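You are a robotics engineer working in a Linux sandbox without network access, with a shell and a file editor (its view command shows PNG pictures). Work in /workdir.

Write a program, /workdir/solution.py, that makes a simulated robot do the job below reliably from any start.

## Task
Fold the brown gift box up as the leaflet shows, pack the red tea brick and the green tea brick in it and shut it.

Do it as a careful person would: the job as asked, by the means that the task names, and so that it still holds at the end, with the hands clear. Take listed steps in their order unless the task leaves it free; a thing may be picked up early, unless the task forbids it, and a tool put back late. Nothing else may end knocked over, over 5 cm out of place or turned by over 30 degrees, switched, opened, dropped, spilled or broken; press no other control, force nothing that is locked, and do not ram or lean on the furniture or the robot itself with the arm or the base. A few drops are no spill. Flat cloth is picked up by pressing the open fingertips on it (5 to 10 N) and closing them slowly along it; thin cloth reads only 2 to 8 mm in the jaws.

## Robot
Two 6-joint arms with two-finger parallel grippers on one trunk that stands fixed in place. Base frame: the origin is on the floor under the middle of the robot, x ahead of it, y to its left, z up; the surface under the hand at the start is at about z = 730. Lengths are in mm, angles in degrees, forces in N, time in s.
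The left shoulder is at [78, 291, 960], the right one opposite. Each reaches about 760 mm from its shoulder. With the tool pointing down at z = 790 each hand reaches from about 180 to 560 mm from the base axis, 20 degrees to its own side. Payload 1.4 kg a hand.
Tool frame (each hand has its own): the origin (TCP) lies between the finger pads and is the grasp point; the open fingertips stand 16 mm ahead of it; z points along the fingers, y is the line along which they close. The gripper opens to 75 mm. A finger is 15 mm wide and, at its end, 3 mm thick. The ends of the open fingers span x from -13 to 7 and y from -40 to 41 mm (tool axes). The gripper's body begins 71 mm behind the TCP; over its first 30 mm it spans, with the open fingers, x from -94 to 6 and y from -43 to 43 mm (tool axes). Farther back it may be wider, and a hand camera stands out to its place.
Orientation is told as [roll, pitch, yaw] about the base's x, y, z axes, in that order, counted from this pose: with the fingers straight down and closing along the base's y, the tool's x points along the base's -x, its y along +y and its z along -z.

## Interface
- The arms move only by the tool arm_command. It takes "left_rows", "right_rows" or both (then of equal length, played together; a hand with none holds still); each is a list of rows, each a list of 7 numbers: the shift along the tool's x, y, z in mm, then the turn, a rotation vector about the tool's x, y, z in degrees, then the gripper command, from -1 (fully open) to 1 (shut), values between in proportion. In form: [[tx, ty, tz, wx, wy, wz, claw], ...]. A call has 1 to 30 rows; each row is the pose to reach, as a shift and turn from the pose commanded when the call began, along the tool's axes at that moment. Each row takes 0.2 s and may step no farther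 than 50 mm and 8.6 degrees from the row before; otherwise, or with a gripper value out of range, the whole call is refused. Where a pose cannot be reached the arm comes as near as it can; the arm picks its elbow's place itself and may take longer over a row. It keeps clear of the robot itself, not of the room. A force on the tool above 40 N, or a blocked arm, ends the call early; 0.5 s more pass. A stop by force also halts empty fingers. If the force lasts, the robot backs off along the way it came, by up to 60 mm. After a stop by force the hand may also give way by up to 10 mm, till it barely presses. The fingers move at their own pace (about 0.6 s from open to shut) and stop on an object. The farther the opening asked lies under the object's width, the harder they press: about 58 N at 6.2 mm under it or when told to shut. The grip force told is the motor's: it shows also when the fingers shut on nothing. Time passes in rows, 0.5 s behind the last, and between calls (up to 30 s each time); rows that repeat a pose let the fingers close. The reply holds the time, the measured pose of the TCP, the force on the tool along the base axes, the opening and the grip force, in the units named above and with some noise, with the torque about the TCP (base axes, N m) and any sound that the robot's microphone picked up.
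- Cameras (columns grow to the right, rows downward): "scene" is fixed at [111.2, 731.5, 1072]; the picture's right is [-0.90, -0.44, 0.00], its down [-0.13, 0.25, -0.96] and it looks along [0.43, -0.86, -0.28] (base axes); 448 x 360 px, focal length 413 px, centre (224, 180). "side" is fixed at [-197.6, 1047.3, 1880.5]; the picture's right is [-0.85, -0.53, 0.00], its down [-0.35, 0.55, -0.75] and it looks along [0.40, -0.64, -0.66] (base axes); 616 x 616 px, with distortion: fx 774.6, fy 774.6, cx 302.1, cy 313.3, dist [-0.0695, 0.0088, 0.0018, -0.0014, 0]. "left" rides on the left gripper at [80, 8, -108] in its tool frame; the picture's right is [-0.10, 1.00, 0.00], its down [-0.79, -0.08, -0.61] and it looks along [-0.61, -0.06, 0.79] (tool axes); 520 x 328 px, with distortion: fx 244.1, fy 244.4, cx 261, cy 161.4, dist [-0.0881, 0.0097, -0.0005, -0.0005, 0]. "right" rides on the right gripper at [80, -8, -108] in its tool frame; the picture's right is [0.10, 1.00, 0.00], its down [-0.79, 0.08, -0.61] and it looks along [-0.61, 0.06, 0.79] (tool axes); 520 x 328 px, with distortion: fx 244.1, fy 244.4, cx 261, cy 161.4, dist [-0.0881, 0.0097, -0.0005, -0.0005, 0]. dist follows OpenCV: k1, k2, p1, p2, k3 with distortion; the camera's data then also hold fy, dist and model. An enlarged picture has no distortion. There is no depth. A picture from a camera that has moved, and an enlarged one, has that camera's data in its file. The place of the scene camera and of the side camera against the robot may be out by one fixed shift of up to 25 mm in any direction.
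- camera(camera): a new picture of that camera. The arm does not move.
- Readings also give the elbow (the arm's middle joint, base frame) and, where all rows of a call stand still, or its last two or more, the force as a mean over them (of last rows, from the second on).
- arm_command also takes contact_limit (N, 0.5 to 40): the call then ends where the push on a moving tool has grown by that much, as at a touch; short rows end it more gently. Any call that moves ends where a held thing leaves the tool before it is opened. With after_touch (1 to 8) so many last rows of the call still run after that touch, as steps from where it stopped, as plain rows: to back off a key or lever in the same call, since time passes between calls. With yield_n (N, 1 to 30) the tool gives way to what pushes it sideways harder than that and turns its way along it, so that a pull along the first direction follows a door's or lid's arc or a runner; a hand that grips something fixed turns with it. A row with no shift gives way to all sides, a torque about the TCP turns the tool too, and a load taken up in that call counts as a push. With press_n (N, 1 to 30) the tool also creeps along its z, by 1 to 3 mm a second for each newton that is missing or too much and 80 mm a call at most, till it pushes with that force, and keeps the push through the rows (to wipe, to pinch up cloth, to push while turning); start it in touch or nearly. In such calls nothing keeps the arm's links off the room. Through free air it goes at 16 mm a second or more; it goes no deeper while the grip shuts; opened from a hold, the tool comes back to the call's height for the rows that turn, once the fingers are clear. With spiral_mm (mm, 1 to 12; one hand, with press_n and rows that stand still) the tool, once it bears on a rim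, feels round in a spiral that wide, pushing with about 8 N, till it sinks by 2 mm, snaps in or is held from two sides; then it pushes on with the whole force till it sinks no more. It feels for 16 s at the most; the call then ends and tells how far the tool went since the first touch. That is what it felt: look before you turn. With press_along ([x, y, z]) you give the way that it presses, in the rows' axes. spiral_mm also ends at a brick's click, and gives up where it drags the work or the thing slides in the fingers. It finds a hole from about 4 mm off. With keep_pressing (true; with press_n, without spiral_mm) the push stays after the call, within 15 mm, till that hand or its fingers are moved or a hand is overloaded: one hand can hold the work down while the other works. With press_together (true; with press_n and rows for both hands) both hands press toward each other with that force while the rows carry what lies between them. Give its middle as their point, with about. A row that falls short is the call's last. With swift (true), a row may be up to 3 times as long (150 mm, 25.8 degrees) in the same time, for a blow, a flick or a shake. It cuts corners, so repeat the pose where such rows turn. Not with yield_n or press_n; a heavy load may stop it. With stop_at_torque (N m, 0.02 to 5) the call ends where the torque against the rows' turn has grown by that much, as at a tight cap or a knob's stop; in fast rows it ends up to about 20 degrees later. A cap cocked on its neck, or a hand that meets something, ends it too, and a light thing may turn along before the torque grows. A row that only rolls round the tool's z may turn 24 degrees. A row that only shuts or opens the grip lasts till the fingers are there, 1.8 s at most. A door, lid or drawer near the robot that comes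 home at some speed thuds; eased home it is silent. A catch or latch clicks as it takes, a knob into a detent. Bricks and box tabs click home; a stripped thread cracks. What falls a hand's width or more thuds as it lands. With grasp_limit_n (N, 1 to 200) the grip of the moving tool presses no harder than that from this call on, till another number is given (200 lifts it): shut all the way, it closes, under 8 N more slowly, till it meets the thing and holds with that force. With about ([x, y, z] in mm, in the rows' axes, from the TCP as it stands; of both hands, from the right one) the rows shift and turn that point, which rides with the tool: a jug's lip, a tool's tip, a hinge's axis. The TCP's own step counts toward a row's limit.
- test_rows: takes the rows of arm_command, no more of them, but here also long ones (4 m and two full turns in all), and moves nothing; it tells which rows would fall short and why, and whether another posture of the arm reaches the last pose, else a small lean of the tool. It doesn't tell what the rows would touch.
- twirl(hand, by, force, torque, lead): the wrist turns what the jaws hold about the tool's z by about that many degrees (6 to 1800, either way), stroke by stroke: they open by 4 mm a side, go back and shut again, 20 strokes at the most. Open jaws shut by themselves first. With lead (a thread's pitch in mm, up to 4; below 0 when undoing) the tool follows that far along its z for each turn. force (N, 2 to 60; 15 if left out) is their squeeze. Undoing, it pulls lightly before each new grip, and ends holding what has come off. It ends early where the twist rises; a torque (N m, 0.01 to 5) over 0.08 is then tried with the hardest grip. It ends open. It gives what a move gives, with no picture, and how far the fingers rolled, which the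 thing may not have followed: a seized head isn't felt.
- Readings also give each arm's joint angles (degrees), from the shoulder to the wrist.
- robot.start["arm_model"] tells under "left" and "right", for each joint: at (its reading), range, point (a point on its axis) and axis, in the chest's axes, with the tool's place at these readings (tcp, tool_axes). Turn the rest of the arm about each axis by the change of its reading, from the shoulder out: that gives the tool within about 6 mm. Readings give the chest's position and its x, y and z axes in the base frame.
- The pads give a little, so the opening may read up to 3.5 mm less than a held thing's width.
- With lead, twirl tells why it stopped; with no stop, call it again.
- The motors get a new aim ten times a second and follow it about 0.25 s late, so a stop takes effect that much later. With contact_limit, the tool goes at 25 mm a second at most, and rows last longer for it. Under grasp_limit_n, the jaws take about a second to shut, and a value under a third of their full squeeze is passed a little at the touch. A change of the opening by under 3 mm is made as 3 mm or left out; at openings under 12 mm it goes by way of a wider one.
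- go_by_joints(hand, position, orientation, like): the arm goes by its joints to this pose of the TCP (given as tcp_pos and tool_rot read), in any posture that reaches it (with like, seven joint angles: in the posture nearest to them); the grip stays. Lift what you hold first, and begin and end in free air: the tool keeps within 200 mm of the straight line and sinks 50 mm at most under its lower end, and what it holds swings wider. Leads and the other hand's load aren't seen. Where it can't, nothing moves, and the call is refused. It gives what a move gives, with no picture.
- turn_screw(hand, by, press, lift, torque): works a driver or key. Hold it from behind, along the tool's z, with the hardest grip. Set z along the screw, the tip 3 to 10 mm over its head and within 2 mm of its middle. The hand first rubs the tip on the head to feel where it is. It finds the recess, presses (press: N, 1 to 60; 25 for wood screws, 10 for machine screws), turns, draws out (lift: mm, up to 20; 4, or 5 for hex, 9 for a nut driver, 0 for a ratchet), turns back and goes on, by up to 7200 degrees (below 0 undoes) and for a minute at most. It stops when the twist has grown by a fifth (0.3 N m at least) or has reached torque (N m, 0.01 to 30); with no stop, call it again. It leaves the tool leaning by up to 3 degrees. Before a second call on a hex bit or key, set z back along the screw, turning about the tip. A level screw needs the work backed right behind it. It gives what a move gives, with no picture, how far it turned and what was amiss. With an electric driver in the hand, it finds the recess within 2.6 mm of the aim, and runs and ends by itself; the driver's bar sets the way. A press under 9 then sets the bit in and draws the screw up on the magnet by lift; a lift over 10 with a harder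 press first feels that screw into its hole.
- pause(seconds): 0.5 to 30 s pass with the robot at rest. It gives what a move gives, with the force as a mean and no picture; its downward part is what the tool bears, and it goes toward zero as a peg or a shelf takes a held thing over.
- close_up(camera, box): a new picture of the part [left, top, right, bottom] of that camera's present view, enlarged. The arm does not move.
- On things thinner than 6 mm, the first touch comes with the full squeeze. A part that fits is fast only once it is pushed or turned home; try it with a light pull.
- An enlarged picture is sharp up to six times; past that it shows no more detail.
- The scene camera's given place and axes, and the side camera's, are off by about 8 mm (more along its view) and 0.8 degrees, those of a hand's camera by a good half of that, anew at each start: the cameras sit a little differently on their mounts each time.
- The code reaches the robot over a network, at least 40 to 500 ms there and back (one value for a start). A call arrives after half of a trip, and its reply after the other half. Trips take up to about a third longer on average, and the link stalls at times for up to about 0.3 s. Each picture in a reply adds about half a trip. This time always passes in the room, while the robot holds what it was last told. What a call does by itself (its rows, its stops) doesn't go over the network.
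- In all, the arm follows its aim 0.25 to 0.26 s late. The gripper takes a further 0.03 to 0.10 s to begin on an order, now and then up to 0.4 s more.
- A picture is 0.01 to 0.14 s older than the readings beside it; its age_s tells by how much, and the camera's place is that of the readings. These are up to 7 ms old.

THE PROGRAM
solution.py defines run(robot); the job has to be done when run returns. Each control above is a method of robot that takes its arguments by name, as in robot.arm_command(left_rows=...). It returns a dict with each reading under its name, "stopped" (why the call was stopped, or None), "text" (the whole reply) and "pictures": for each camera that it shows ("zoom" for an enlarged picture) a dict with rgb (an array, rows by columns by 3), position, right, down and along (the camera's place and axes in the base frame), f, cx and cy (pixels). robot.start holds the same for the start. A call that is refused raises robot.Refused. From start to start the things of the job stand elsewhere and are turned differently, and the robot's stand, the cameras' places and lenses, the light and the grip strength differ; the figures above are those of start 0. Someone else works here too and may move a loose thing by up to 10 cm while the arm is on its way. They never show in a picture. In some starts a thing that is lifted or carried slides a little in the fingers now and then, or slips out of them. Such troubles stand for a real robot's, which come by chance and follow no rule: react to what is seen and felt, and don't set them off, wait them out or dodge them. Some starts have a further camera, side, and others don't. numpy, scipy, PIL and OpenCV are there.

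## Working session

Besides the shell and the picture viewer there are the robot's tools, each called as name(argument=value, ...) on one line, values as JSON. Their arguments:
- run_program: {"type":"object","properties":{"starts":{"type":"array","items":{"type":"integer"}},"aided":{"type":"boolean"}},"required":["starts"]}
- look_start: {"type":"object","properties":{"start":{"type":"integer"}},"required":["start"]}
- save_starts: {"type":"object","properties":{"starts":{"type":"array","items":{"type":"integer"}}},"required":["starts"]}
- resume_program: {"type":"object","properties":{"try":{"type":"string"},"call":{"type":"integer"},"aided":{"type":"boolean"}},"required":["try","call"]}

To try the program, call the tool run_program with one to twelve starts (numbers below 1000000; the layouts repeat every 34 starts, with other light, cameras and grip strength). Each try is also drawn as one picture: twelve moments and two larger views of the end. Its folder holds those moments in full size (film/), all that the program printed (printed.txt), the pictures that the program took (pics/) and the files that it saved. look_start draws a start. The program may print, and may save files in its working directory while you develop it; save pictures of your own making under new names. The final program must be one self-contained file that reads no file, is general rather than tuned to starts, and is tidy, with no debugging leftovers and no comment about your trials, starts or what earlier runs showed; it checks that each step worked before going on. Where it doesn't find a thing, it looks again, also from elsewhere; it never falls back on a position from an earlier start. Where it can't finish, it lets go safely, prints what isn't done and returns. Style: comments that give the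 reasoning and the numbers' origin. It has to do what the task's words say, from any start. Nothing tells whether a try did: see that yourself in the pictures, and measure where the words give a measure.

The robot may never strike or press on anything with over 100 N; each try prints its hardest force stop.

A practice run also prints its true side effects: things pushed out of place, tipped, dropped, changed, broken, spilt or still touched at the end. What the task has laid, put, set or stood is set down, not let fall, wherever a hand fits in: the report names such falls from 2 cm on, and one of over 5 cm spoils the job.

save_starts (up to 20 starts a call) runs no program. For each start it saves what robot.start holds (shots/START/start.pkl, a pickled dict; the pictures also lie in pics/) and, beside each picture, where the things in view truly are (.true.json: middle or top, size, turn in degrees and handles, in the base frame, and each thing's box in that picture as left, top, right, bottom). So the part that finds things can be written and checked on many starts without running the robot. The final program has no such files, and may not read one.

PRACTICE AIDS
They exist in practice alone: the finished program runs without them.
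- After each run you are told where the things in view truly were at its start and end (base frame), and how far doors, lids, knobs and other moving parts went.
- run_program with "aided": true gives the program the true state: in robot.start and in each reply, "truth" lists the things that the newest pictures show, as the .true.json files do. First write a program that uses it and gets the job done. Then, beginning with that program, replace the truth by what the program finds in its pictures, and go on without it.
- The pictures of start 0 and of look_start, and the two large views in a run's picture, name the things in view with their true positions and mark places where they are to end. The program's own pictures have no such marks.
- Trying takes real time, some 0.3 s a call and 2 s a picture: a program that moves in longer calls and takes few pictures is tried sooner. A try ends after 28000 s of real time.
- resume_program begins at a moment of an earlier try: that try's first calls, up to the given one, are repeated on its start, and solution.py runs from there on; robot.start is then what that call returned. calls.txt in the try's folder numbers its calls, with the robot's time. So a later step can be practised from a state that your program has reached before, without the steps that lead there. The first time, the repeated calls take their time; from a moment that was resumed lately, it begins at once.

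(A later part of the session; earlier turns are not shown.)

```bash
cd /workdir; cat src/a_geom.py src/b_arm.py
```

```text
import itertools

import cv2
import numpy as np
from scipy.ndimage import map_coordinates
from scipy.optimize import least_squares
from scipy.spatial import cKDTree
from scipy.spatial.transform import Rotation

inv = np.linalg.inv
X, Y, Z = np.eye(3)


def vec(*a):
    return np.array(a, float)


def cos(deg):
    return np.cos(np.radians(deg))


def sin(deg):
    return np.sin(np.radians(deg))


def wrap(deg):
    return (deg + 180) % 360 - 180


def unit(v):
    return v / np.maximum(np.linalg.norm(v, axis=-1, keepdims=True), 1e-9)


def rot(axis, deg):
    x, y, z = axis
    K = np.array([[0, -z, y], [z, 0, -x], [-y, x, 0]])
    return np.eye(3) + sin(deg) * K + (1 - cos(deg)) * K @ K


def pose(R=np.eye(3), p=(0, 0, 0)):
    M = np.eye(4)
    M[:3, :3], M[:3, 3] = R, p
    return M


def planar(x, y, heading, z=0.0):
    return pose(rot(Z, heading), (x, y, z))


def heading(M):
    return np.degrees(np.arctan2(M[1, 0], M[0, 0]))


def carry(M, P):
    """Points P, given in the frame M, in M's parent frame."""
    return np.asarray(P) @ M[:3, :3].T + M[:3, 3]


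def about(point, R):
    return pose(R, point - R @ point)


def shifted(M, d):
    return pose(p=d) @ M


def from_rotvec(w):
    return Rotation.from_rotvec(w).as_matrix()


def rotvec(R):
    return Rotation.from_matrix(R).as_rotvec()


def between(A, B, t):
    """The pose a share t of the straight way from A to B."""
    turn = rotvec(A[:3, :3].T @ B[:3, :3])
    return pose(A[:3, :3] @ from_rotvec(turn * t), A[:3, 3] + (B[:3, 3] - A[:3, 3]) * t)


# ---------------------------------------------------------------- the box
# Box frame: origin on the table under the middle of the base, x toward the lid, z up.
# Outlines and creases are the blank's own measures in mm, as it lies flat.
CARD = 2.8


def _mirrored(half):
    return half + [(x, -y) for x, y in half[::-1]]


def _panels():
    """name: (parent, point on the crease, crease axis, outline)"""
    out = {
        'base': (None, None, None, _mirrored([(-66.6, 81.5), (66.7, 81.5)])),
        'front wall': ('base', (-66.6, 0), Y, _mirrored([(-105.6, 82.4), (-66.6, 82.2)])),
        'wall top': ('front wall', (-105.6, 0), Y, _mirrored([(-112.3, 79.3), (-105.6, 79.3)])),
        'inner wall': ('wall top', (-112.3, 0), Y, _mirrored(
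            [(-149.7, 27.5), (-152.7, 29.5), (-152.7, 61), (-149.7, 63), (-149.7, 76.5), (-112.3, 78.9)])),
        'back wall': ('base', (66.7, 0), -Y, _mirrored([(66.7, 82.5), (105.7, 82.5)])),
        'lid': ('back wall', (105.7, 0), -Y, _mirrored([(105.7, 77.5), (228.3, 77.5)])),
        'lid flap': ('lid', (228.3, 0), -Y, _mirrored([(228.3, 72), (259, 61)])),
    }
    for side, s in (('left', 1), ('right', -1)):
        for name, parent, point, axis, outline in (
            (' side', 'base', (0, 81.5 * s), X * s, [(-63.5, 81.5), (-63.5, 120.8), (63.5, 120.8), (63.5, 81.5)]),
            (' front ear', side + ' side', (-63.2, 0), Y,
             [(-63.2, 84.5), (-113.3, 84.5), (-113.3, 109.5), (-94, 119), (-63.2, 119)]),
            (' back ear', side + ' side', (63.2, 0), -Y,
             [(63.2, 119), (89, 119), (109.5, 109.5), (109.5, 84.5), (63.2, 84.5)]),
            (' lid wing', 'lid', (0, 77 * s), X * s,
             [(112, 77), (114, 86), (118, 91.5), (131, 101), (146, 108.3), (210, 108.3), (221.5, 77)]),
        ):
            out[side + name] = (parent, point, axis, [(x, y * s) for x, y in outline][::s])
    return out


PANELS = _panels()
HINGES = [name for name in PANELS if name != 'base']


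def panel_frames(angles):
    """For each panel the motion that takes it from the flat blank to its folded place."""
    frames = {'base': np.eye(4)}
    for name in HINGES:
        parent, point, axis, _ = PANELS[name]
        frames[name] = frames[parent] @ about(vec(*point, CARD / 2), rot(axis, angles.get(name, 0)))
    return frames


def box_corners(angles):
    frames = panel_frames(angles)
    return np.vstack([carry(frames[n], [(x, y, CARD / 2) for x, y in PANELS[n][3]]) for n in PANELS])


# ---------------------------------------------------------------- the arms
# Link lengths and joint ranges are those of robot.start["arm_model"]: a yaw joint, three
# parallel pitch joints, and two wrist joints that meet in one point.
HANDS = ('left', 'right')
SIGN = {'left': 1, 'right': -1}
OTHER = {'left': 'right', 'right': 'left'}
UPPER, FORE, LINK, ELBOW_BEND = 264.0, 252.2, 73.7, 13.8
WRIST = vec(-44, 0, -166.6)
JOINT_LOW = vec(-148, -88, -999, -88, 2, -118)
JOINT_HIGH = vec(173, 118, 175, 88, 178, 118)
STIFFNESS = vec(250, 400, 200, 25, 25, 8.5)  # N m / rad: motor torque over each joint's lag
DOWN = np.diag([-1.0, 1.0, -1.0])  # tool axes with the fingers straight down
TIP = 16.0  # the fingertips lie this far ahead of the TCP


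def shoulder(hand):
    return vec(60, 300 * SIGN[hand], 960)


def tool_at(point, R, side=0.0):
    """The tool pose with axes R whose fingertip, `side` mm along the tool's y, is at point."""
    return pose(R, np.asarray(point, float) - R @ vec(0, side, TIP))


def solve_arm(hand, M):
    """Joint angles, slack (degrees to the nearest limit) and link points for a stack of tool poses."""
    R = M[..., :3, :3]
    wrist = M[..., :3, 3] + R @ WRIST
    d = wrist - shoulder(hand)
    out = unit(d * vec(1, 1, 0))
    across = np.cross(Z, out)
    pitch = np.arctan2((R[..., 2] * out).sum(-1), R[..., 2, 2]) % (2 * np.pi)
    link = np.sin(pitch)[..., None] * out + np.cos(pitch)[..., None] * Z
    normal = np.cross(across, link)
    top, root = wrist - LINK * link, shoulder(hand) + 20 * out
    r, u = ((top - root) * out).sum(-1), (top - root)[..., 2]
    span = np.hypot(r, u)
    bend = np.arccos(np.clip((span ** 2 - UPPER ** 2 - FORE ** 2) / (2 * UPPER * FORE), -1, 1))
    lift = np.arctan2(r, u) - np.arctan2(FORE * np.sin(bend), UPPER + FORE * np.cos(bend))
    q = np.degrees(np.stack([
        -SIGN[hand] * np.arctan2(d[..., 1], d[..., 0]), lift, bend, pitch - lift - bend,
        np.arcsin(np.clip((R[..., 2] * across).sum(-1), -1, 1)),
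        np.arctan2((R[..., 1] * normal).sum(-1), (R[..., 0] * normal).sum(-1))], -1))
    q = q + vec(0, 0, ELBOW_BEND, -ELBOW_BEND, 90, 0)
    slack = np.minimum(np.minimum(q - JOINT_LOW, JOINT_HIGH - q).min(-1), (UPPER + FORE - span) / 2)
    elbow = root + UPPER * (np.sin(lift)[..., None] * out + np.cos(lift)[..., None] * Z)
    return q, slack, np.stack([root, elbow, top, wrist, wrist - 55 * normal], -2)


def forward(hand, q):
    """Tool pose, joint axes and joint points for joint angles as solve_arm gives them."""
    out = vec(cos(q[0]), -SIGN[hand] * sin(q[0]), 0)
    across = np.cross(Z, out)

    def way(deg):
        return sin(deg) * out + cos(deg) * Z

    root = shoulder(hand) + 20 * out
    elbow = root + UPPER * way(q[1])
    top = elbow + FORE * way(q[1] + q[2] - ELBOW_BEND)
    link = way(q[1] + q[2] + q[3])
    wrist = top + LINK * link
    normal = np.cross(across, link)
    z = sin(q[4]) * link - cos(q[4]) * across
    x = cos(q[5]) * normal - sin(q[5]) * np.cross(z, normal)
    R = np.c_[x, np.cross(z, x), z]
    return (pose(R, wrist - R @ WRIST), np.array([-SIGN[hand] * Z, across, across, across, -normal, -z]),
            np.array([shoulder(hand), root, elbow, top, wrist, wrist]))


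def loaded(hand, M, force):
    """What to command so that the soft arm rests at M while its fingertips push with force."""
    if not np.any(force):
        return M
    q = solve_arm(hand, M)[0]
    rest, axes, points = forward(hand, q)
    torque = (axes * np.cross((carry(M, TIP * Z) - points) / 1000, force)).sum(1)
    return forward(hand, q + np.degrees(torque / STIFFNESS))[0] @ inv(rest) @ M


# The gripper as balls in the tool frame: x, y (for each side), z, radius, rides on a finger.
_GRIPPER = np.array([(x, s * y, z, r, s * rides) for s in (1, -1) for x, y, z, r, rides in (
    (-4, 2, -8, 11, 1), (-10, 5, -34, 16, 1), (-36, 5, -32, 14, 1), (-10, 9, -58, 16, 1), (-80, 9, -62, 16, 1),
    (-16, 20, -74, 23, 0), (-46, 20, -74, 23, 0), (-76, 20, -74, 23, 0))] + [
    (-45, 0, -115, 34, 0), (-45, 0, -150, 34, 0), (-45, 0, -180, 34, 0),
    (85, 0, -123, 25, 0), (45, 0, -120, 12, 0), (15, 0, -120, 12, 0)], float)
# The links as balls: weights of (shoulder, elbow, forearm's end, wrist, wrist motor), radius.
_LINKS = np.array([(0, 0, 0, 0, 1, 38), (0, 0, .5, .5, 0, 38), (0, 0, 1, 0, 0, 42), (0, .25, .75, 0, 0, 40),
                   (0, .5, .5, 0, 0, 40), (0, .75, .25, 0, 0, 40), (0, 1, 0, 0, 0, 50)], float)
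RADII = np.r_[_GRIPPER[:, 3], _LINKS[:, 5]]


def arm_balls(hand, M, width):
    """Slack and ball centres (base frame) for a stack of tool poses and jaw widths."""
    _, slack, points = solve_arm(hand, M)
    local = _GRIPPER[:, :3] + np.asarray(width, float)[..., None, None] / 2 * _GRIPPER[:, 4:] * Y
    gripper = local @ np.swapaxes(M[..., :3, :3], -1, -2) + M[..., None, :3, 3]
    return slack, np.concatenate([gripper, _LINKS[:, :5] @ points], -2)


def gap_between(a, b):
    """Least gap between each arm posture of the stack a and all postures of the stack b."""
    b, rb = b.reshape(-1, 3), np.tile(RADII, b.size // (3 * len(RADII)))
    d = np.sqrt(np.maximum((a * a).sum(-1)[..., None] + (b * b).sum(-1) - 2 * a @ b.T, 0))
    return (d - RADII[:, None] - rb).min((-1, -2))
```

```bash
cd /workdir; cat src/c_see.py
```

```text
# ---------------------------------------------------------------- pictures
TABLE = 730.0
BRICK = vec(85, 48, 22)
# Corners of one finger (y counted outward from its pad) and of the gripper's body, tool frame.
FINGER = np.array([(6.5, 0, 16), (6.5, 3, 16), (-6, 0, 16), (-6, 3, 16), (6.5, 7, -11), (6.5, 27, -55),
                   (6.5, 27, -72), (6.5, 0, -72), (-45, 0, -33), (-80, 0, -60), (-40, 27, -72)], float)
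BODY = np.array([(x, y, z) for x in (6, -98) for y in (-43, 43) for z in (-62, -80)], float)


def blur(image, sigma):
    return cv2.GaussianBlur(image.astype('f4'), (0, 0), sigma)


def sample(image, uv):
    return map_coordinates(image, np.moveaxis(uv[..., ::-1], -1, 0), order=1, mode='nearest')


def grown(mask, px):
    return cv2.dilate(mask.astype('u1'), cv2.getStructuringElement(cv2.MORPH_ELLIPSE, (2 * px + 1,) * 2)) > 0


class Picture:
    """An undistorted picture; `place` is the camera's pose, `pivot` the point its error turns about."""

    def __init__(self, data, viewer):
        self.viewer, rgb = viewer, data['rgb']
        self.f, self.centre = data['f'], vec(data['cx'], data['cy']) - 0.5
        if data.get('dist') is not None:
            K = np.array([[self.f, 0, self.centre[0]], [0, data.get('fy', self.f), self.centre[1]], [0, 0, 1]])
            self.f *= 0.93  # a little wider, to keep what the barrel distortion draws in
            flat = np.array([[self.f, 0, self.centre[0]], [0, self.f, self.centre[1]], [0, 0, 1]])
            maps = cv2.initUndistortRectifyMap(K, vec(*data['dist']), None, flat, rgb.shape[1::-1], cv2.CV_32FC1)
            self.hidden = cv2.remap(np.ones(rgb.shape[:2], 'u1'), *maps, cv2.INTER_NEAREST) == 0
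            rgb = cv2.remap(rgb, *maps, cv2.INTER_CUBIC, borderMode=cv2.BORDER_REPLICATE)
        else:
            self.hidden = np.zeros(rgb.shape[:2], bool)
        self.rgb = rgb
        axes = Rotation.from_matrix(np.c_[data['right'], data['down'], data['along']]).as_matrix()
        self.place = pose(axes, data['position'])
        self.pivot = self.place[:3, 3]
        # Ratios of the colour channels do not change in a shadow.
        logs = np.log(blur(rgb, 0.8) + 6)
        self.light = logs.mean(2)
        self.warm, self.ruddy = logs[..., 0] - logs[..., 2], logs[..., 0] - logs[..., 1]

    def project(self, camera, P):
        local = carry(inv(camera), P)
        return self.centre + self.f * local[..., :2] / np.maximum(local[..., 2:], 1e-3), local[..., 2]

    def rays(self, camera, uv):
        return np.concatenate([(uv - self.centre) / self.f, np.ones(uv.shape[:-1] + (1,))], -1) @ camera[:3, :3].T

    def on_level(self, camera, uv, z):
        rays = self.rays(camera, uv)
        return camera[:3, 3] + rays * (z - camera[2, 3]) / np.minimum(rays[..., 2:], -1e-3)

    def grid(self, step):
        rows, columns = self.hidden.shape
        return np.stack(np.meshgrid(np.arange(2, columns - 2, step), np.arange(2, rows - 2, step)), -1).reshape(-1, 2)

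    def shows(self, uv, depth):
        rows, columns = self.hidden.shape
        inside = (uv > 2).all(-1) & (uv < (columns - 3, rows - 3)).all(-1) & (depth > 20)
        cell = np.clip(uv, 0, (columns - 1, rows - 1)).round().astype(int)
        return inside & ~self.hidden[cell[..., 1], cell[..., 0]]

    def hide_fingers(self, tool, width):
        mask = np.zeros(self.hidden.shape, 'u1')
        for part in [(FINGER + Y * width / 2) * vec(1, s, 1) for s in (1, -1)] + [BODY]:
            uv = self.project(self.place, carry(tool, part))[0]
            cv2.fillConvexPoly(mask, cv2.convexHull(np.clip(uv, -3e4, 3e4).astype('i4')), 1)
        self.hidden |= grown(mask, int(self.f / 50))

    def hide_balls(self, camera, centres):
        mask = np.zeros(self.hidden.shape, 'u1')
        ring = np.array([(cos(a), sin(a)) for a in range(0, 360, 30)])
        for centre, radius in zip(centres, RADII):
            sight = unit(centre - camera[:3, 3])
            first = unit(np.cross(sight, camera[:3, 1]))
            uv, depth = self.project(camera, centre + (radius + 4) * ring @ [first, np.cross(sight, first)])
            if depth.min() > 10:
                cv2.fillConvexPoly(mask, cv2.convexHull(np.clip(uv, -3e4, 3e4).astype('i4')), 1)
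        self.hidden |= mask > 0

    def table_tint(self):
        """The grey table's colour ratios, which tell this camera's colour cast."""
        uv = self.grid(3)
        spot = self.on_level(self.place, uv, TABLE)
        uv = uv[(abs(spot[:, 0] - 470) < 170) & (abs(spot[:, 1]) < 500) & self.shows(uv, np.full(len(uv), 99))]
        warm, ruddy = self.warm[uv[:, 1], uv[:, 0]], self.ruddy[uv[:, 1], uv[:, 0]]
        grey = abs(warm - np.percentile(warm, 20)) < 0.15
        return np.median(warm[grey]), np.median(ruddy[grey])

    def sort_colours(self, tint):
        """Against the table, card is 0.5 warmer, the red brick 1 ruddier and the green one 0.6 less so."""
        warm, ruddy = self.warm - tint[0], self.ruddy - tint[1]
        self.bricks = {}
        for name, mask in (('red', ruddy > 0.5), ('green', (ruddy < -0.25) & (ruddy < warm - 0.1))):
            mask = cv2.morphologyEx((mask & (self.light > 2.7)).astype('u1'), cv2.MORPH_OPEN, np.ones((2, 2)))
            count, labels = cv2.connectedComponents(grown(mask, 3).astype('u1'))
            blobs = [np.argwhere((labels == i) & (mask > 0))[:, ::-1].astype('i4') for i in range(1, count)]
            self.bricks[name] = [cv2.convexHull(b)[:, 0] for b in sorted(blobs, key=len)[::-1][:4] if len(b) > 20]
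        self.unseen = self.hidden.astype('u1')
        for hull in self.bricks['red'] + self.bricks['green']:
            cv2.fillConvexPoly(self.unseen, hull, 1)
        self.unseen = grown(self.unseen, 3)
        self.card = blur(np.clip((warm - 0.25) / 0.25, -1, 1), 0.7)  # 1 on card, -1 off it

    def outline(self):
        """Points on the card's outline, to a part of a pixel, and their outward normals."""
        on = self.card > 0
        uv = np.argwhere(on & grown(~on, 1) & ~self.unseen)[:, ::-1].astype(float)
        smooth = blur(self.card, 1.2)
        normal = -unit(np.stack([sample(g, uv) for g in np.gradient(smooth)[::-1]], -1))
        inner, outer = sample(self.card, uv), sample(self.card, uv + 1.5 * normal)
        uv = uv + normal * np.clip(1.5 * inner / np.maximum(inner - outer, 1e-3), 0, 1.5)[:, None]
        clear = sample(smooth, uv - 3 * normal) - sample(smooth, uv + 3 * normal) > 1
        return uv[clear], normal[clear]


def fit_fingertips(picture, tool, width):
    """Where the tool truly is in its camera's frame, from the open fingertips' edges; and a score."""
    corners = np.array([(6.5, 7, -11), (6.5, 2.7, 14.6), (6.2, 1.9, 15.8), (6.2, 0, 15.6), (-6, 0, 15.6),
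                        (-20, 0, 0.6)]) + Y * width / 2
    edges = [(a + (b - a) * (i + 0.5) / n, unit(b - a))
             for a, b, n in zip(corners, corners[1:], (14, 2, 6, 6, 8)) for i in range(n)]
    slopes = np.gradient(blur(picture.light + picture.warm, 0.6))[::-1]
    told, eye = inv(picture.place) @ tool, np.eye(4)
    fingers, seen, scores = [], [], []
    for mirror in (vec(1, 1, 1), vec(1, -1, 1)):
        P, along = np.moveaxis(np.array(edges) * mirror, 1, 0)
        uv, ahead, inside = (picture.project(eye, carry(told, p))[0]
                             for p in (P, P + along, vec(0, width / 2 + 0.3, 3) * mirror))
        normal = unit((ahead - uv)[:, ::-1] * (1, -1))
        normal *= np.sign(((uv - inside) * normal).sum(1))[:, None]
        best = np.zeros(2)
        for reach, step in ((picture.f * 0.09, 1.5), (2, 0.1)):
            shifts = np.stack(np.meshgrid(*[np.arange(-reach, reach, step)] * 2), -1).reshape(-1, 2) + best
            rise = sum(sample(slope, uv + shifts[:, None]) * normal[:, i] for i, slope in enumerate(slopes))
            score = (np.sign(rise) * np.sqrt(abs(rise))).mean(1)
            best = shifts[score.argmax()]
        fingers.append(P)
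        seen.append(uv.mean(0) + best)
        scores.append(score.max())
    middle = carry(told, np.mean(fingers, (0, 1)))

    def moved(x):
        return shifted(about(middle, rot(Z, x[3])) @ told, x[:3])

    fit = least_squares(lambda x: (picture.project(eye, carry(moved(x), fingers))[0].mean(1) - seen).ravel(),
                        np.zeros(4))
    return moved(fit.x), min(scores)


def fit_brick(picture, camera, hull, floor):
    """Pose of a brick that lies flat at height `floor` and whose outline is `hull`; and the misfit in mm."""
    ways = np.array([(cos(a), sin(a)) for a in range(0, 360, 10)])
    reach = hull @ ways.T
    # Where something hides the brick, the hull only tells how far it reaches at the least.
    whole = picture.shows(hull[reach.argmax(0)] + 4 * ways, np.full(len(ways), 99))
    corners = np.array(list(itertools.product((-0.48, 0.48), (-0.47, 0.47), (0.05, 0.95)))) * BRICK  # rounded
    guess = picture.on_level(camera, (hull.min(0) + hull.max(0)) / 2, floor + BRICK[2] / 2)
    scale = picture.project(camera, guess)[1] / picture.f

    def misfit(x):
        uv = picture.project(camera, carry(planar(*x, floor), corners))[0]
        over = ((uv @ ways.T).max(0) - reach.max(0)) * scale
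        return np.where(whole, over, np.minimum(over, 0.05 * over))

    fit = min((least_squares(misfit, (*guess[:2], turn), loss='soft_l1', max_nfev=25) for turn in (0, 60, 120)),
              key=lambda f: f.cost)
    return planar(*fit.x, floor), np.sqrt(np.mean(fit.fun ** 2)) + 6 * max(0, 0.75 - whole.mean())


# ---------------------------------------------------------------- following the box
def _blank_samples():
    """A map of the blank's panels in half-millimetre cells, and points along each panel's rim."""
    cells = np.full((520, 880), -1, 'i1')
    rims = []
    for index, (_, _, _, outline) in enumerate(PANELS.values()):
        corners = np.array(outline, float)
        cv2.fillPoly(cells, [((corners + (170, 130)) * 2).round().astype('i4')], index)
        after = np.roll(corners, -1, 0)
        sense = np.sign((corners[:, 0] * after[:, 1] - corners[:, 1] * after[:, 0]).sum())
        for a, b in zip(corners, after):
            count, along = int(np.linalg.norm(b - a) / 4), unit(b - a)
            rims += [(*(a + (b - a) * (i + 0.5) / count), 0, *(sense * along[::-1] * (1, -1)), 0, index)
                     for i in range(count if count > 1 else 0)]
    rims = np.array(rims)
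    return cells, rims[:, :3], rims[:, 3:6], rims[:, 6].astype(int)


CELLS, RIM, RIM_OUT, RIM_PANEL = _blank_samples()
NAMES = list(PANELS)


def carried_by(hinge, name):
    return name is not None and (name == hinge or carried_by(hinge, PANELS[name][0]))


CARRIES = np.array([[carried_by(hinge, name) for hinge in HINGES] for name in NAMES])


def cast(frames, origin, rays):
    """For each ray, the multiple of its length at which it first meets one of the panels."""
    nearest = np.full(len(rays), np.inf)
    for name, frame in frames.items():
        start, way = carry(inv(frame), origin), rays @ frame[:3, :3]
        for face in (0, CARD):
            t = (face - start[2]) / np.where(abs(way[:, 2]) < 1e-9, 1e-9, way[:, 2])
            cell = np.clip((start[:2] + t[:, None] * way[:, :2] + (170, 130)) * 2 + 0.5, 0, (879, 519)).astype(int)
            hit = (CELLS[cell[:, 1], cell[:, 0]] == NAMES.index(name)) & (t > 0)
            nearest = np.where(hit, np.minimum(nearest, t), nearest)
    return nearest


class Tracker:
    """A Kalman filter over the box's place, its creases' angles and the pose error of each viewer.

    A hand truly lies millimetres and degrees from its reading, so a picture tells only where the
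    box is against that hand. The filter shares each surprise out between box and hand.
    """
    BOX = slice(0, 3)
    VIEWER = {'left': slice(3, 9), 'right': slice(9, 15), 'scene': slice(15, 21)}
    CREASE = {name: 21 + i for i, name in enumerate(HINGES)}

    def __init__(self):
        self.x = np.zeros(21 + len(HINGES))
        spread = [50, 50, 20] + ([8] * 3 + [3] * 3) * 2 + [15] * 3 + [1] * 3 + [0.3] * len(HINGES)
        self.P = np.diag(np.square(spread))

    def box(self):
        return planar(*self.x[self.BOX], TABLE)

    def angles(self):
        return {name: self.x[i] for name, i in self.CREASE.items()}

    def angle(self, name):
        return self.x[self.CREASE[name]]

    def frames(self, **changed):
        return {name: self.box() @ M for name, M in panel_frames({**self.angles(), **changed}).items()}

    def error(self, viewer):
        e = self.x[self.VIEWER[viewer]]
        return from_rotvec(np.radians(e[3:])), e[:3]

    def camera(self, picture):
        R, d = self.error(picture.viewer)
        return shifted(about(picture.pivot, R) @ picture.place, d)

    def loosen(self, part, mm, deg):
        index = np.arange(len(self.x))[part]
        self.P[index, index] += np.square([mm, mm, deg] if part == self.BOX else [mm] * 3 + [deg] * 3)

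    def expect(self, name, angle, spread):
        i = self.CREASE[name]
        self.P[i], self.P[:, i] = 0, 0
        self.x[i], self.P[i, i] = angle, spread ** 2

    def _edges(self, picture):
        """The model's rim points that should show against the background, with their Jacobian."""
        camera, frames = self.camera(picture), self.frames()
        eye, own = camera[:3, 3], np.array(list(frames.values()))[RIM_PANEL]
        P = np.einsum('nij,nj->ni', own[:, :3, :3], RIM) + own[:, :3, 3]
        out, up = np.einsum('nij,nj->ni', own[:, :3, :3], RIM_OUT), own[:, :3, 2]
        from_above, from_outside = ((eye - P) * up).sum(1) > 0, ((eye - P) * out).sum(1) > 0
        P = P + CARD * up * (from_above != from_outside)[:, None]  # the cut's edge that makes the outline
        across = unit(np.cross(P - eye, np.cross(up, out)))
        across *= np.sign((across * (out + up * np.where(from_above != from_outside, 1, -1)[:, None])).sum(1))[:, None]
        uv, depth = picture.project(camera, P)
        keep = picture.shows(uv, depth)
        for px in (2, 6):
            keep[keep] = np.isinf(cast(frames, eye, (P + across * (depth * px / picture.f)[:, None] - eye)[keep]))
        P, uv, depth, across = P[keep], uv[keep], depth[keep], across[keep]
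        normal = unit((across @ camera[:3, :3])[:, :2])
        pull = np.c_[normal, -((uv - picture.centre) * normal).sum(1) / picture.f] @ camera[:3, :3].T
        pull *= (picture.f / depth)[:, None]  # pixels along the normal for each mm that the point moves

        def turning(point):
            return np.radians(np.cross(P - point, pull))

        J = np.zeros((len(P), len(self.x)))
        J[:, self.BOX] = np.c_[pull[:, :2], turning(self.box()[:3, 3])[:, 2]]
        J[:, self.VIEWER[picture.viewer]] = -np.c_[pull, turning(picture.pivot)]
        for i, name in enumerate(HINGES):
            parent, point, axis, _ = PANELS[name]
            swing = turning(carry(frames[parent], (*point, CARD / 2))) @ frames[parent][:3, :3] @ axis
            J[:, self.CREASE[name]] = swing * CARRIES[RIM_PANEL[keep], i]
        return uv, normal, J

    def fit(self, picture):
        """Draws the model's outline onto the picture's. Returns the share of it that was met."""
        seen, seen_normal = picture.outline()
        if len(seen) < 30:
            return 0.0
        tree = cKDTree(np.c_[seen, 25 * seen_normal])
        prior, known = self.x.copy(), inv(self.P)
        for share in 0.7 ** np.arange(11):
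            uv, normal, J = self._edges(picture)
            if len(uv) < 10:
                self.x = prior
                return 0.0
            near = tree.query(np.c_[uv, 25 * normal])[1]
            miss = ((seen[near] - uv) * normal).sum(1)
            allowed = 1.2 + share * np.sqrt((J @ self.P * J).sum(1))
            weight = (1 + ((seen[near] - uv) ** 2).sum(1) / (1.5 * allowed) ** 2) ** -2
            weight *= (seen_normal[near] * normal).sum(1) > 0.8
            # Neighbouring points err alike, so each counts as if it were 2 pixels uncertain.
            gained = J.T * weight / (2 + 0.3 * (allowed - 1.2)) ** 2
            total = known + gained @ J
            self.x = self.x + np.linalg.solve(total, gained @ miss - known @ (self.x - prior))
        self.P = inv(total)
        return float((weight > 0.25).mean())

    def scan(self, picture, name, choices):
        """How many pixels disagree with the model for each choice of one crease's angle."""
        camera, uv = self.camera(picture), picture.grid(3)
        uv = uv[~picture.unseen[uv[:, 1], uv[:, 0]]]
        rays, card = picture.rays(camera, uv), picture.card[uv[:, 1], uv[:, 0]]
        moving = [n for n in NAMES if carried_by(name, n)]
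        free = np.isinf(cast({n: M for n, M in self.frames().items() if n not in moving}, camera[:3, 3], rays))
        costs = []
        for choice in choices:
            frames = self.frames(**{name: choice})
            costs.append(-card[free][np.isfinite(cast({n: frames[n] for n in moving}, camera[:3, 3], rays[free]))].sum())
        return np.array(costs) - min(costs)

    def search(self, pictures, headings):
        """Box poses (x, y, heading), best first, at which the model covers most card seen from above."""
        cell, half = 6.0, 46
        xs, ys = np.arange(120, 820, cell), np.arange(-500, 500, cell)
        floor = np.stack(np.meshgrid(xs, ys, [TABLE + CARD], indexing='ij'), -1)[:, :, 0]
        patch = np.stack(np.meshgrid(*[np.arange(-half, half + 1) * cell] * 2, [CARD], indexing='ij'), -1).reshape(-1, 3)
        views = []
        for picture in pictures:
            camera = self.camera(picture)
            uv, depth = picture.project(camera, floor)
            views.append((camera[:3, 3], sample(picture.card * ~picture.unseen, uv) * picture.shows(uv, depth)))
        here, found = vec(*self.x[:2], TABLE), []
        for turn in headings:
            frames = {n: planar(*here[:2], turn, TABLE) @ M for n, M in panel_frames(self.angles()).items()}
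            score = 0
            for eye, view in views:
                shadow = np.isfinite(cast(frames, eye, here + patch - eye)).reshape(2 * half + 1, -1)
                score = score + cv2.filter2D(view.astype('f4'), -1, shadow.astype('f4'), borderType=cv2.BORDER_CONSTANT)
            i, j = np.unravel_index(score.argmax(), score.shape)
            found.append((-score[i, j], xs[i], ys[j], turn))
        return [vec(*f[1:]) for f in sorted(found)]

    def find(self, pictures, headings):
        """Finds the box anew. Its two ends look alike, so the best few unlike headings are all fitted."""
        before, tried = (self.x.copy(), self.P.copy()), []
        for guess in self.search(pictures, headings):
            if len(tried) < 3 and all(abs(wrap(guess[2] - other[1][2])) > 15 for other in tried):
                self.x, self.P = before[0].copy(), before[1].copy()
                self.x[self.BOX], self.P[self.BOX], self.P[:, self.BOX] = guess, 0, 0
                self.loosen(self.BOX, 15, 5)
                tried.append((np.mean([self.fit(picture) for picture in pictures]), self.x, self.P))
        met, self.x, self.P = max(tried, key=lambda t: t[0])
        return met
```

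```bash
cd /workdir; cat src/d_rig.py src/e_plan.py
```

```text
# ---------------------------------------------------------------- moving and looking
PLATFORM = (vec(-200, -400, 865), vec(165, 400, 925))  # the slab that carries the arms
REST = {hand: tool_at((290, 430 * SIGN[hand], 880), rot(Z, 15 * SIGN[hand]) @ DOWN) for hand in HANDS}
OPEN = 75.0


class Stuck(Exception):
    """The job cannot go on."""


def room_gap(balls, far):
    """Least gap of each posture to the robot's platform and to the leaflet, which leans back from x = far."""
    platform = np.linalg.norm(np.maximum(np.maximum(PLATFORM[0] - balls, balls - PLATFORM[1]), 0), axis=-1)
    leaflet = (far - balls[..., 0]) * cos(20) + (balls[..., 2] - TABLE) * sin(20)
    return (np.minimum(platform, leaflet) - RADII).min(-1)


class Rig:
    """The robot, moved by true poses: the tracker's error estimates are taken out of each command."""

    def __init__(self, robot):
        self.robot, self.reply, self.world = robot, robot.start, Tracker()
        self.command = {hand: self.read(hand) for hand in HANDS}
        self.opening = {hand: self.width(hand) for hand in HANDS}
        self.looked_from = dict(self.command)
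        self.mount = {hand: np.eye(4) for hand in HANDS}
        self.tint, self.far, self.heard = {}, 620.0, ''

    def read(self, hand):
        turn = Rotation.from_euler('xyz', self.reply[hand + '_tool_rot'], degrees=True).as_matrix()
        return pose(turn @ DOWN, self.reply[hand + '_tcp_pos'])

    def true(self, hand, M=None):
        M = self.read(hand) if M is None else M
        R, d = self.world.error(hand)
        return pose(R @ M[:3, :3], M[:3, 3] + d)

    def told(self, hand, M):
        R, d = self.world.error(hand)
        return pose(R.T @ M[:3, :3], M[:3, 3] - d)

    def aim(self, hand):
        return self.true(hand, self.command[hand])

    def width(self, hand):
        return self.reply[hand + '_gripper_width']

    def force(self, hand):
        return vec(*self.reply.get(hand + '_mean force', self.reply[hand + '_ft_force']))

    def balls(self, hand):
        return arm_balls(hand, self.true(hand), self.width(hand))[1]

    def play(self, paths, **options):
        """Plays lists of (commanded pose, opening), one for each hand. False if the arm was stopped."""
        count = max(map(len, paths.values()))
        paths = {hand: path + path[-1:] * (count - len(path)) for hand, path in paths.items()}
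        for first in range(0, count, 30):
            rows = {}
            for hand, path in paths.items():
                steps = [(inv(self.command[hand]) @ M, opening) for M, opening in path[first:first + 30]]
                rows[hand + '_rows'] = [[*M[:3, 3].tolist(), *np.degrees(rotvec(M[:3, :3])).tolist(),
                                         float(np.clip(1 - 2 * opening / OPEN, -1, 1))] for M, opening in steps]
            self.note(self.robot.arm_command(**rows, **options))
            cut_short = bool(self.reply['stopped']) or 'out of reach' in self.reply['text']
            for hand, path in paths.items():
                self.command[hand], self.opening[hand] = path[first:first + 30][-1]
                if cut_short:
                    self.command[hand] = self.read(hand)
            if cut_short:
                return False
        return True

    def note(self, reply):
        self.reply = reply
        self.heard += ' '.join(line for line in reply['text'].lower().split('\n') if 'sound' in line or 'click' in line)

    def wait(self, seconds):
        self.note(self.robot.pause(seconds=seconds))

    def go(self, hand, *way, step=25, turn=6, hold=1, **options):
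        """Straight moves through true poses, each alone or paired with a jaw opening; step and turn per row."""
        here, opening, path = self.command[hand], self.opening[hand], []
        for goal in way:
            goal, opening = goal if isinstance(goal, tuple) else (goal, opening)
            goal = self.told(hand, goal)
            count = max(np.linalg.norm(goal[:3, 3] - here[:3, 3]) / step,
                        np.degrees(np.linalg.norm(rotvec(here[:3, :3].T @ goal[:3, :3]))) / turn, 1)
            path += [(between(here, goal, t), opening) for t in np.linspace(0, 1, int(np.ceil(count)) + 1)[1:]]
            here = goal
        return self.play({hand: path + path[-1:] * hold}, **options)

    def grip(self, hand, opening, limit=200, rows=4):
        return self.go(hand, (self.aim(hand), opening), hold=rows, grasp_limit_n=limit)

    def settle(self, hand, M, offset=(0, 0, 0)):
        """Friction leaves the arm short of its aim. Makes that up and returns the offset that it took."""
        offset = vec(*offset)
        for _ in range(2):
            short = M[:3, 3] - self.true(hand)[:3, 3]
            if np.linalg.norm(short) < 0.8:
                break
            offset = np.clip(offset + 0.8 * short, -12, 12)
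            self.go(hand, shifted(M, offset), step=4)
        return offset

    def _route(self, hand, goal, clear):
        """A way by the joints, with the shoulder lifting the arm over what stands on the table."""
        start, end = solve_arm(hand, self.command[hand])[0], solve_arm(hand, goal)[0]
        t = np.linspace(0, 1, 61)
        onward, arch = np.clip((t - 0.1) / 0.8, 0, 1), np.clip(np.minimum(t, 1 - t) / 0.2, 0, 1)
        other, best = self.balls(OTHER[hand]), None
        for lift in range(0, 36, 5):
            joints = start + np.outer(onward, end - start) - np.outer(arch, vec(0, lift, 0, 0, 0, 0))
            poses = np.array([forward(hand, q)[0] for q in joints])
            balls = arm_balls(hand, poses, OPEN)[1]
            height = (balls[..., 2] - RADII).min(-1) - TABLE
            floor = np.minimum(clear, np.interp(t, (0, 0.2, 0.8, 1), (height[0] - 2, clear, clear, height[-1] - 2)))
            gaps = np.minimum(room_gap(balls, self.far), gap_between(balls, other))
            margin = min((height - floor).min(), (gaps - min(15, gaps[0] - 2, gaps[-1] - 2)).min())
            if best is None or margin > best[0]:
                best = margin, poses
            if margin >= 0:
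                break
        return best

    def travel(self, hand, M, opening=None, clear=60):
        """Takes the hand through free air to M, `clear` mm above the table on the way."""
        opening = self.opening[hand] if opening is None else opening
        goal = self.told(hand, M)
        margin, poses = self._route(hand, goal, clear)
        path, last = [], self.command[hand]
        for this, ahead in zip(poses, poses[1:]):
            turn = np.degrees(np.linalg.norm(rotvec(last[:3, :3].T @ ahead[:3, :3])))
            if turn > 8.3 or np.linalg.norm(ahead[:3, 3] - last[:3, 3]) > 40:
                path.append(this)
                last = this
        way = [(self.true(hand, this), opening) for this in path] + [(M, opening)]
        return self.go(hand, *way, step=45, turn=8.4, hold=2)

    def rest(self, hand):
        if np.linalg.norm(self.command[hand][:3, 3] - REST[hand][:3, 3]) > 40:
            self.travel(hand, REST[hand], OPEN)

    def picture(self, viewer):
        picture = Picture(self.robot.camera(camera=viewer)['pictures'][viewer], viewer)
        if viewer in HANDS:
            tool, before = self.read(viewer), self.looked_from[viewer]
            picture.place, picture.pivot = picture.place @ self.mount[viewer], tool[:3, 3]
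            picture.hide_fingers(tool, self.width(viewer))
            # The hand's error changes with its posture, by some mm and a degree or two at most.
            mm = np.linalg.norm(tool[:3, 3] - before[:3, 3])
            deg = np.degrees(np.linalg.norm(rotvec(before[:3, :3].T @ tool[:3, :3])))
            self.world.loosen(Tracker.VIEWER[viewer], min(0.5 + mm / 80 + deg / 25, 4), min(0.2 + deg / 60, 1.5))
            self.looked_from[viewer] = tool
        for hand in HANDS:
            if hand != viewer:
                picture.hide_balls(self.world.camera(picture), self.balls(hand))
        if viewer not in self.tint:
            self.tint[viewer] = picture.table_tint()
        picture.sort_colours(self.tint[viewer])
        return picture

    def calibrate(self, hand):
        """Finds how the hand's camera sits on its mount, from the fingertips that it sees. Returns a score."""
        picture = Picture(self.robot.close_up(camera=hand, box=[150, 70, 370, 209])['pictures']['zoom'], hand)
        tool, score = fit_fingertips(picture, self.read(hand), self.width(hand))
        return inv(picture.place) @ self.read(hand) @ inv(tool), score

    def look(self, viewer, **unsure):
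        """Brings the tracker up to date from one picture. `unsure` creases are tried over a range first."""
        picture, world = self.picture(viewer), self.world
        before = world.x.copy(), world.P.copy()
        met = world.fit(picture)
        for name, (low, high) in unsure.items():
            choices = np.arange(low, high + 1, 4.0)
            costs = world.scan(picture, name, choices) + abs(choices - world.angle(name)) / 4
            if abs(choices[costs.argmin()] - world.angle(name)) > 8:
                world.x, world.P = before[0].copy(), before[1].copy()
                world.expect(name, choices[costs.argmin()], 5)
                before = world.x.copy(), world.P.copy()
                met = world.fit(picture)
        return met


# ---------------------------------------------------------------- choosing how to stand
class Stance:
    """One way to do a piece of work: its settings, and the tool poses (box frame) that it passes."""

    def __init__(self, poses, width, cost=0.0, **settings):
        self.poses, self.width, self.cost = np.array(poses), width, cost
        self.__dict__.update(settings)


def margins(hand, stance, boxes, far):
    """For each box pose, how far the stance keeps from joint limits (degrees) and from the room (mm)."""
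    slack, balls = arm_balls(hand, boxes[:, None] @ stance.poses, stance.width)
    return np.minimum(np.minimum(slack, room_gap(balls, far) / 2).min(1), 15) - stance.cost, balls


def choose(work, box, far):
    """The best (margin, hand, stance, stance of the holding hand) for the box where it lies."""
    def ranked(stances, hand):
        found = [(*margins(hand, stance, box[None], far), stance) for stance in stances]
        return sorted(((m[0], hand, stance, balls[0]) for m, balls, stance in found), key=lambda f: -f[0])

    workers = sorted(sum((ranked(work.stances, hand) for hand in work.hands), []), key=lambda f: -f[0])
    if not work.holds:
        return (*workers[0][:3], None)
    holders, best = {hand: ranked(work.holds, hand) for hand in HANDS}, (-999, *workers[0][1:3], work.holds[0])
    for margin, hand, stance, balls in workers:
        for held, _, hold, hold_balls in holders[OTHER[hand]]:
            if min(margin, held) <= max(best[0], -5):
                break
            both = min(margin, held, gap_between(balls, hold_balls).min() / 2 - stance.cost - hold.cost)
            if both > best[0]:
                best = both, hand, stance, hold
    return best
```

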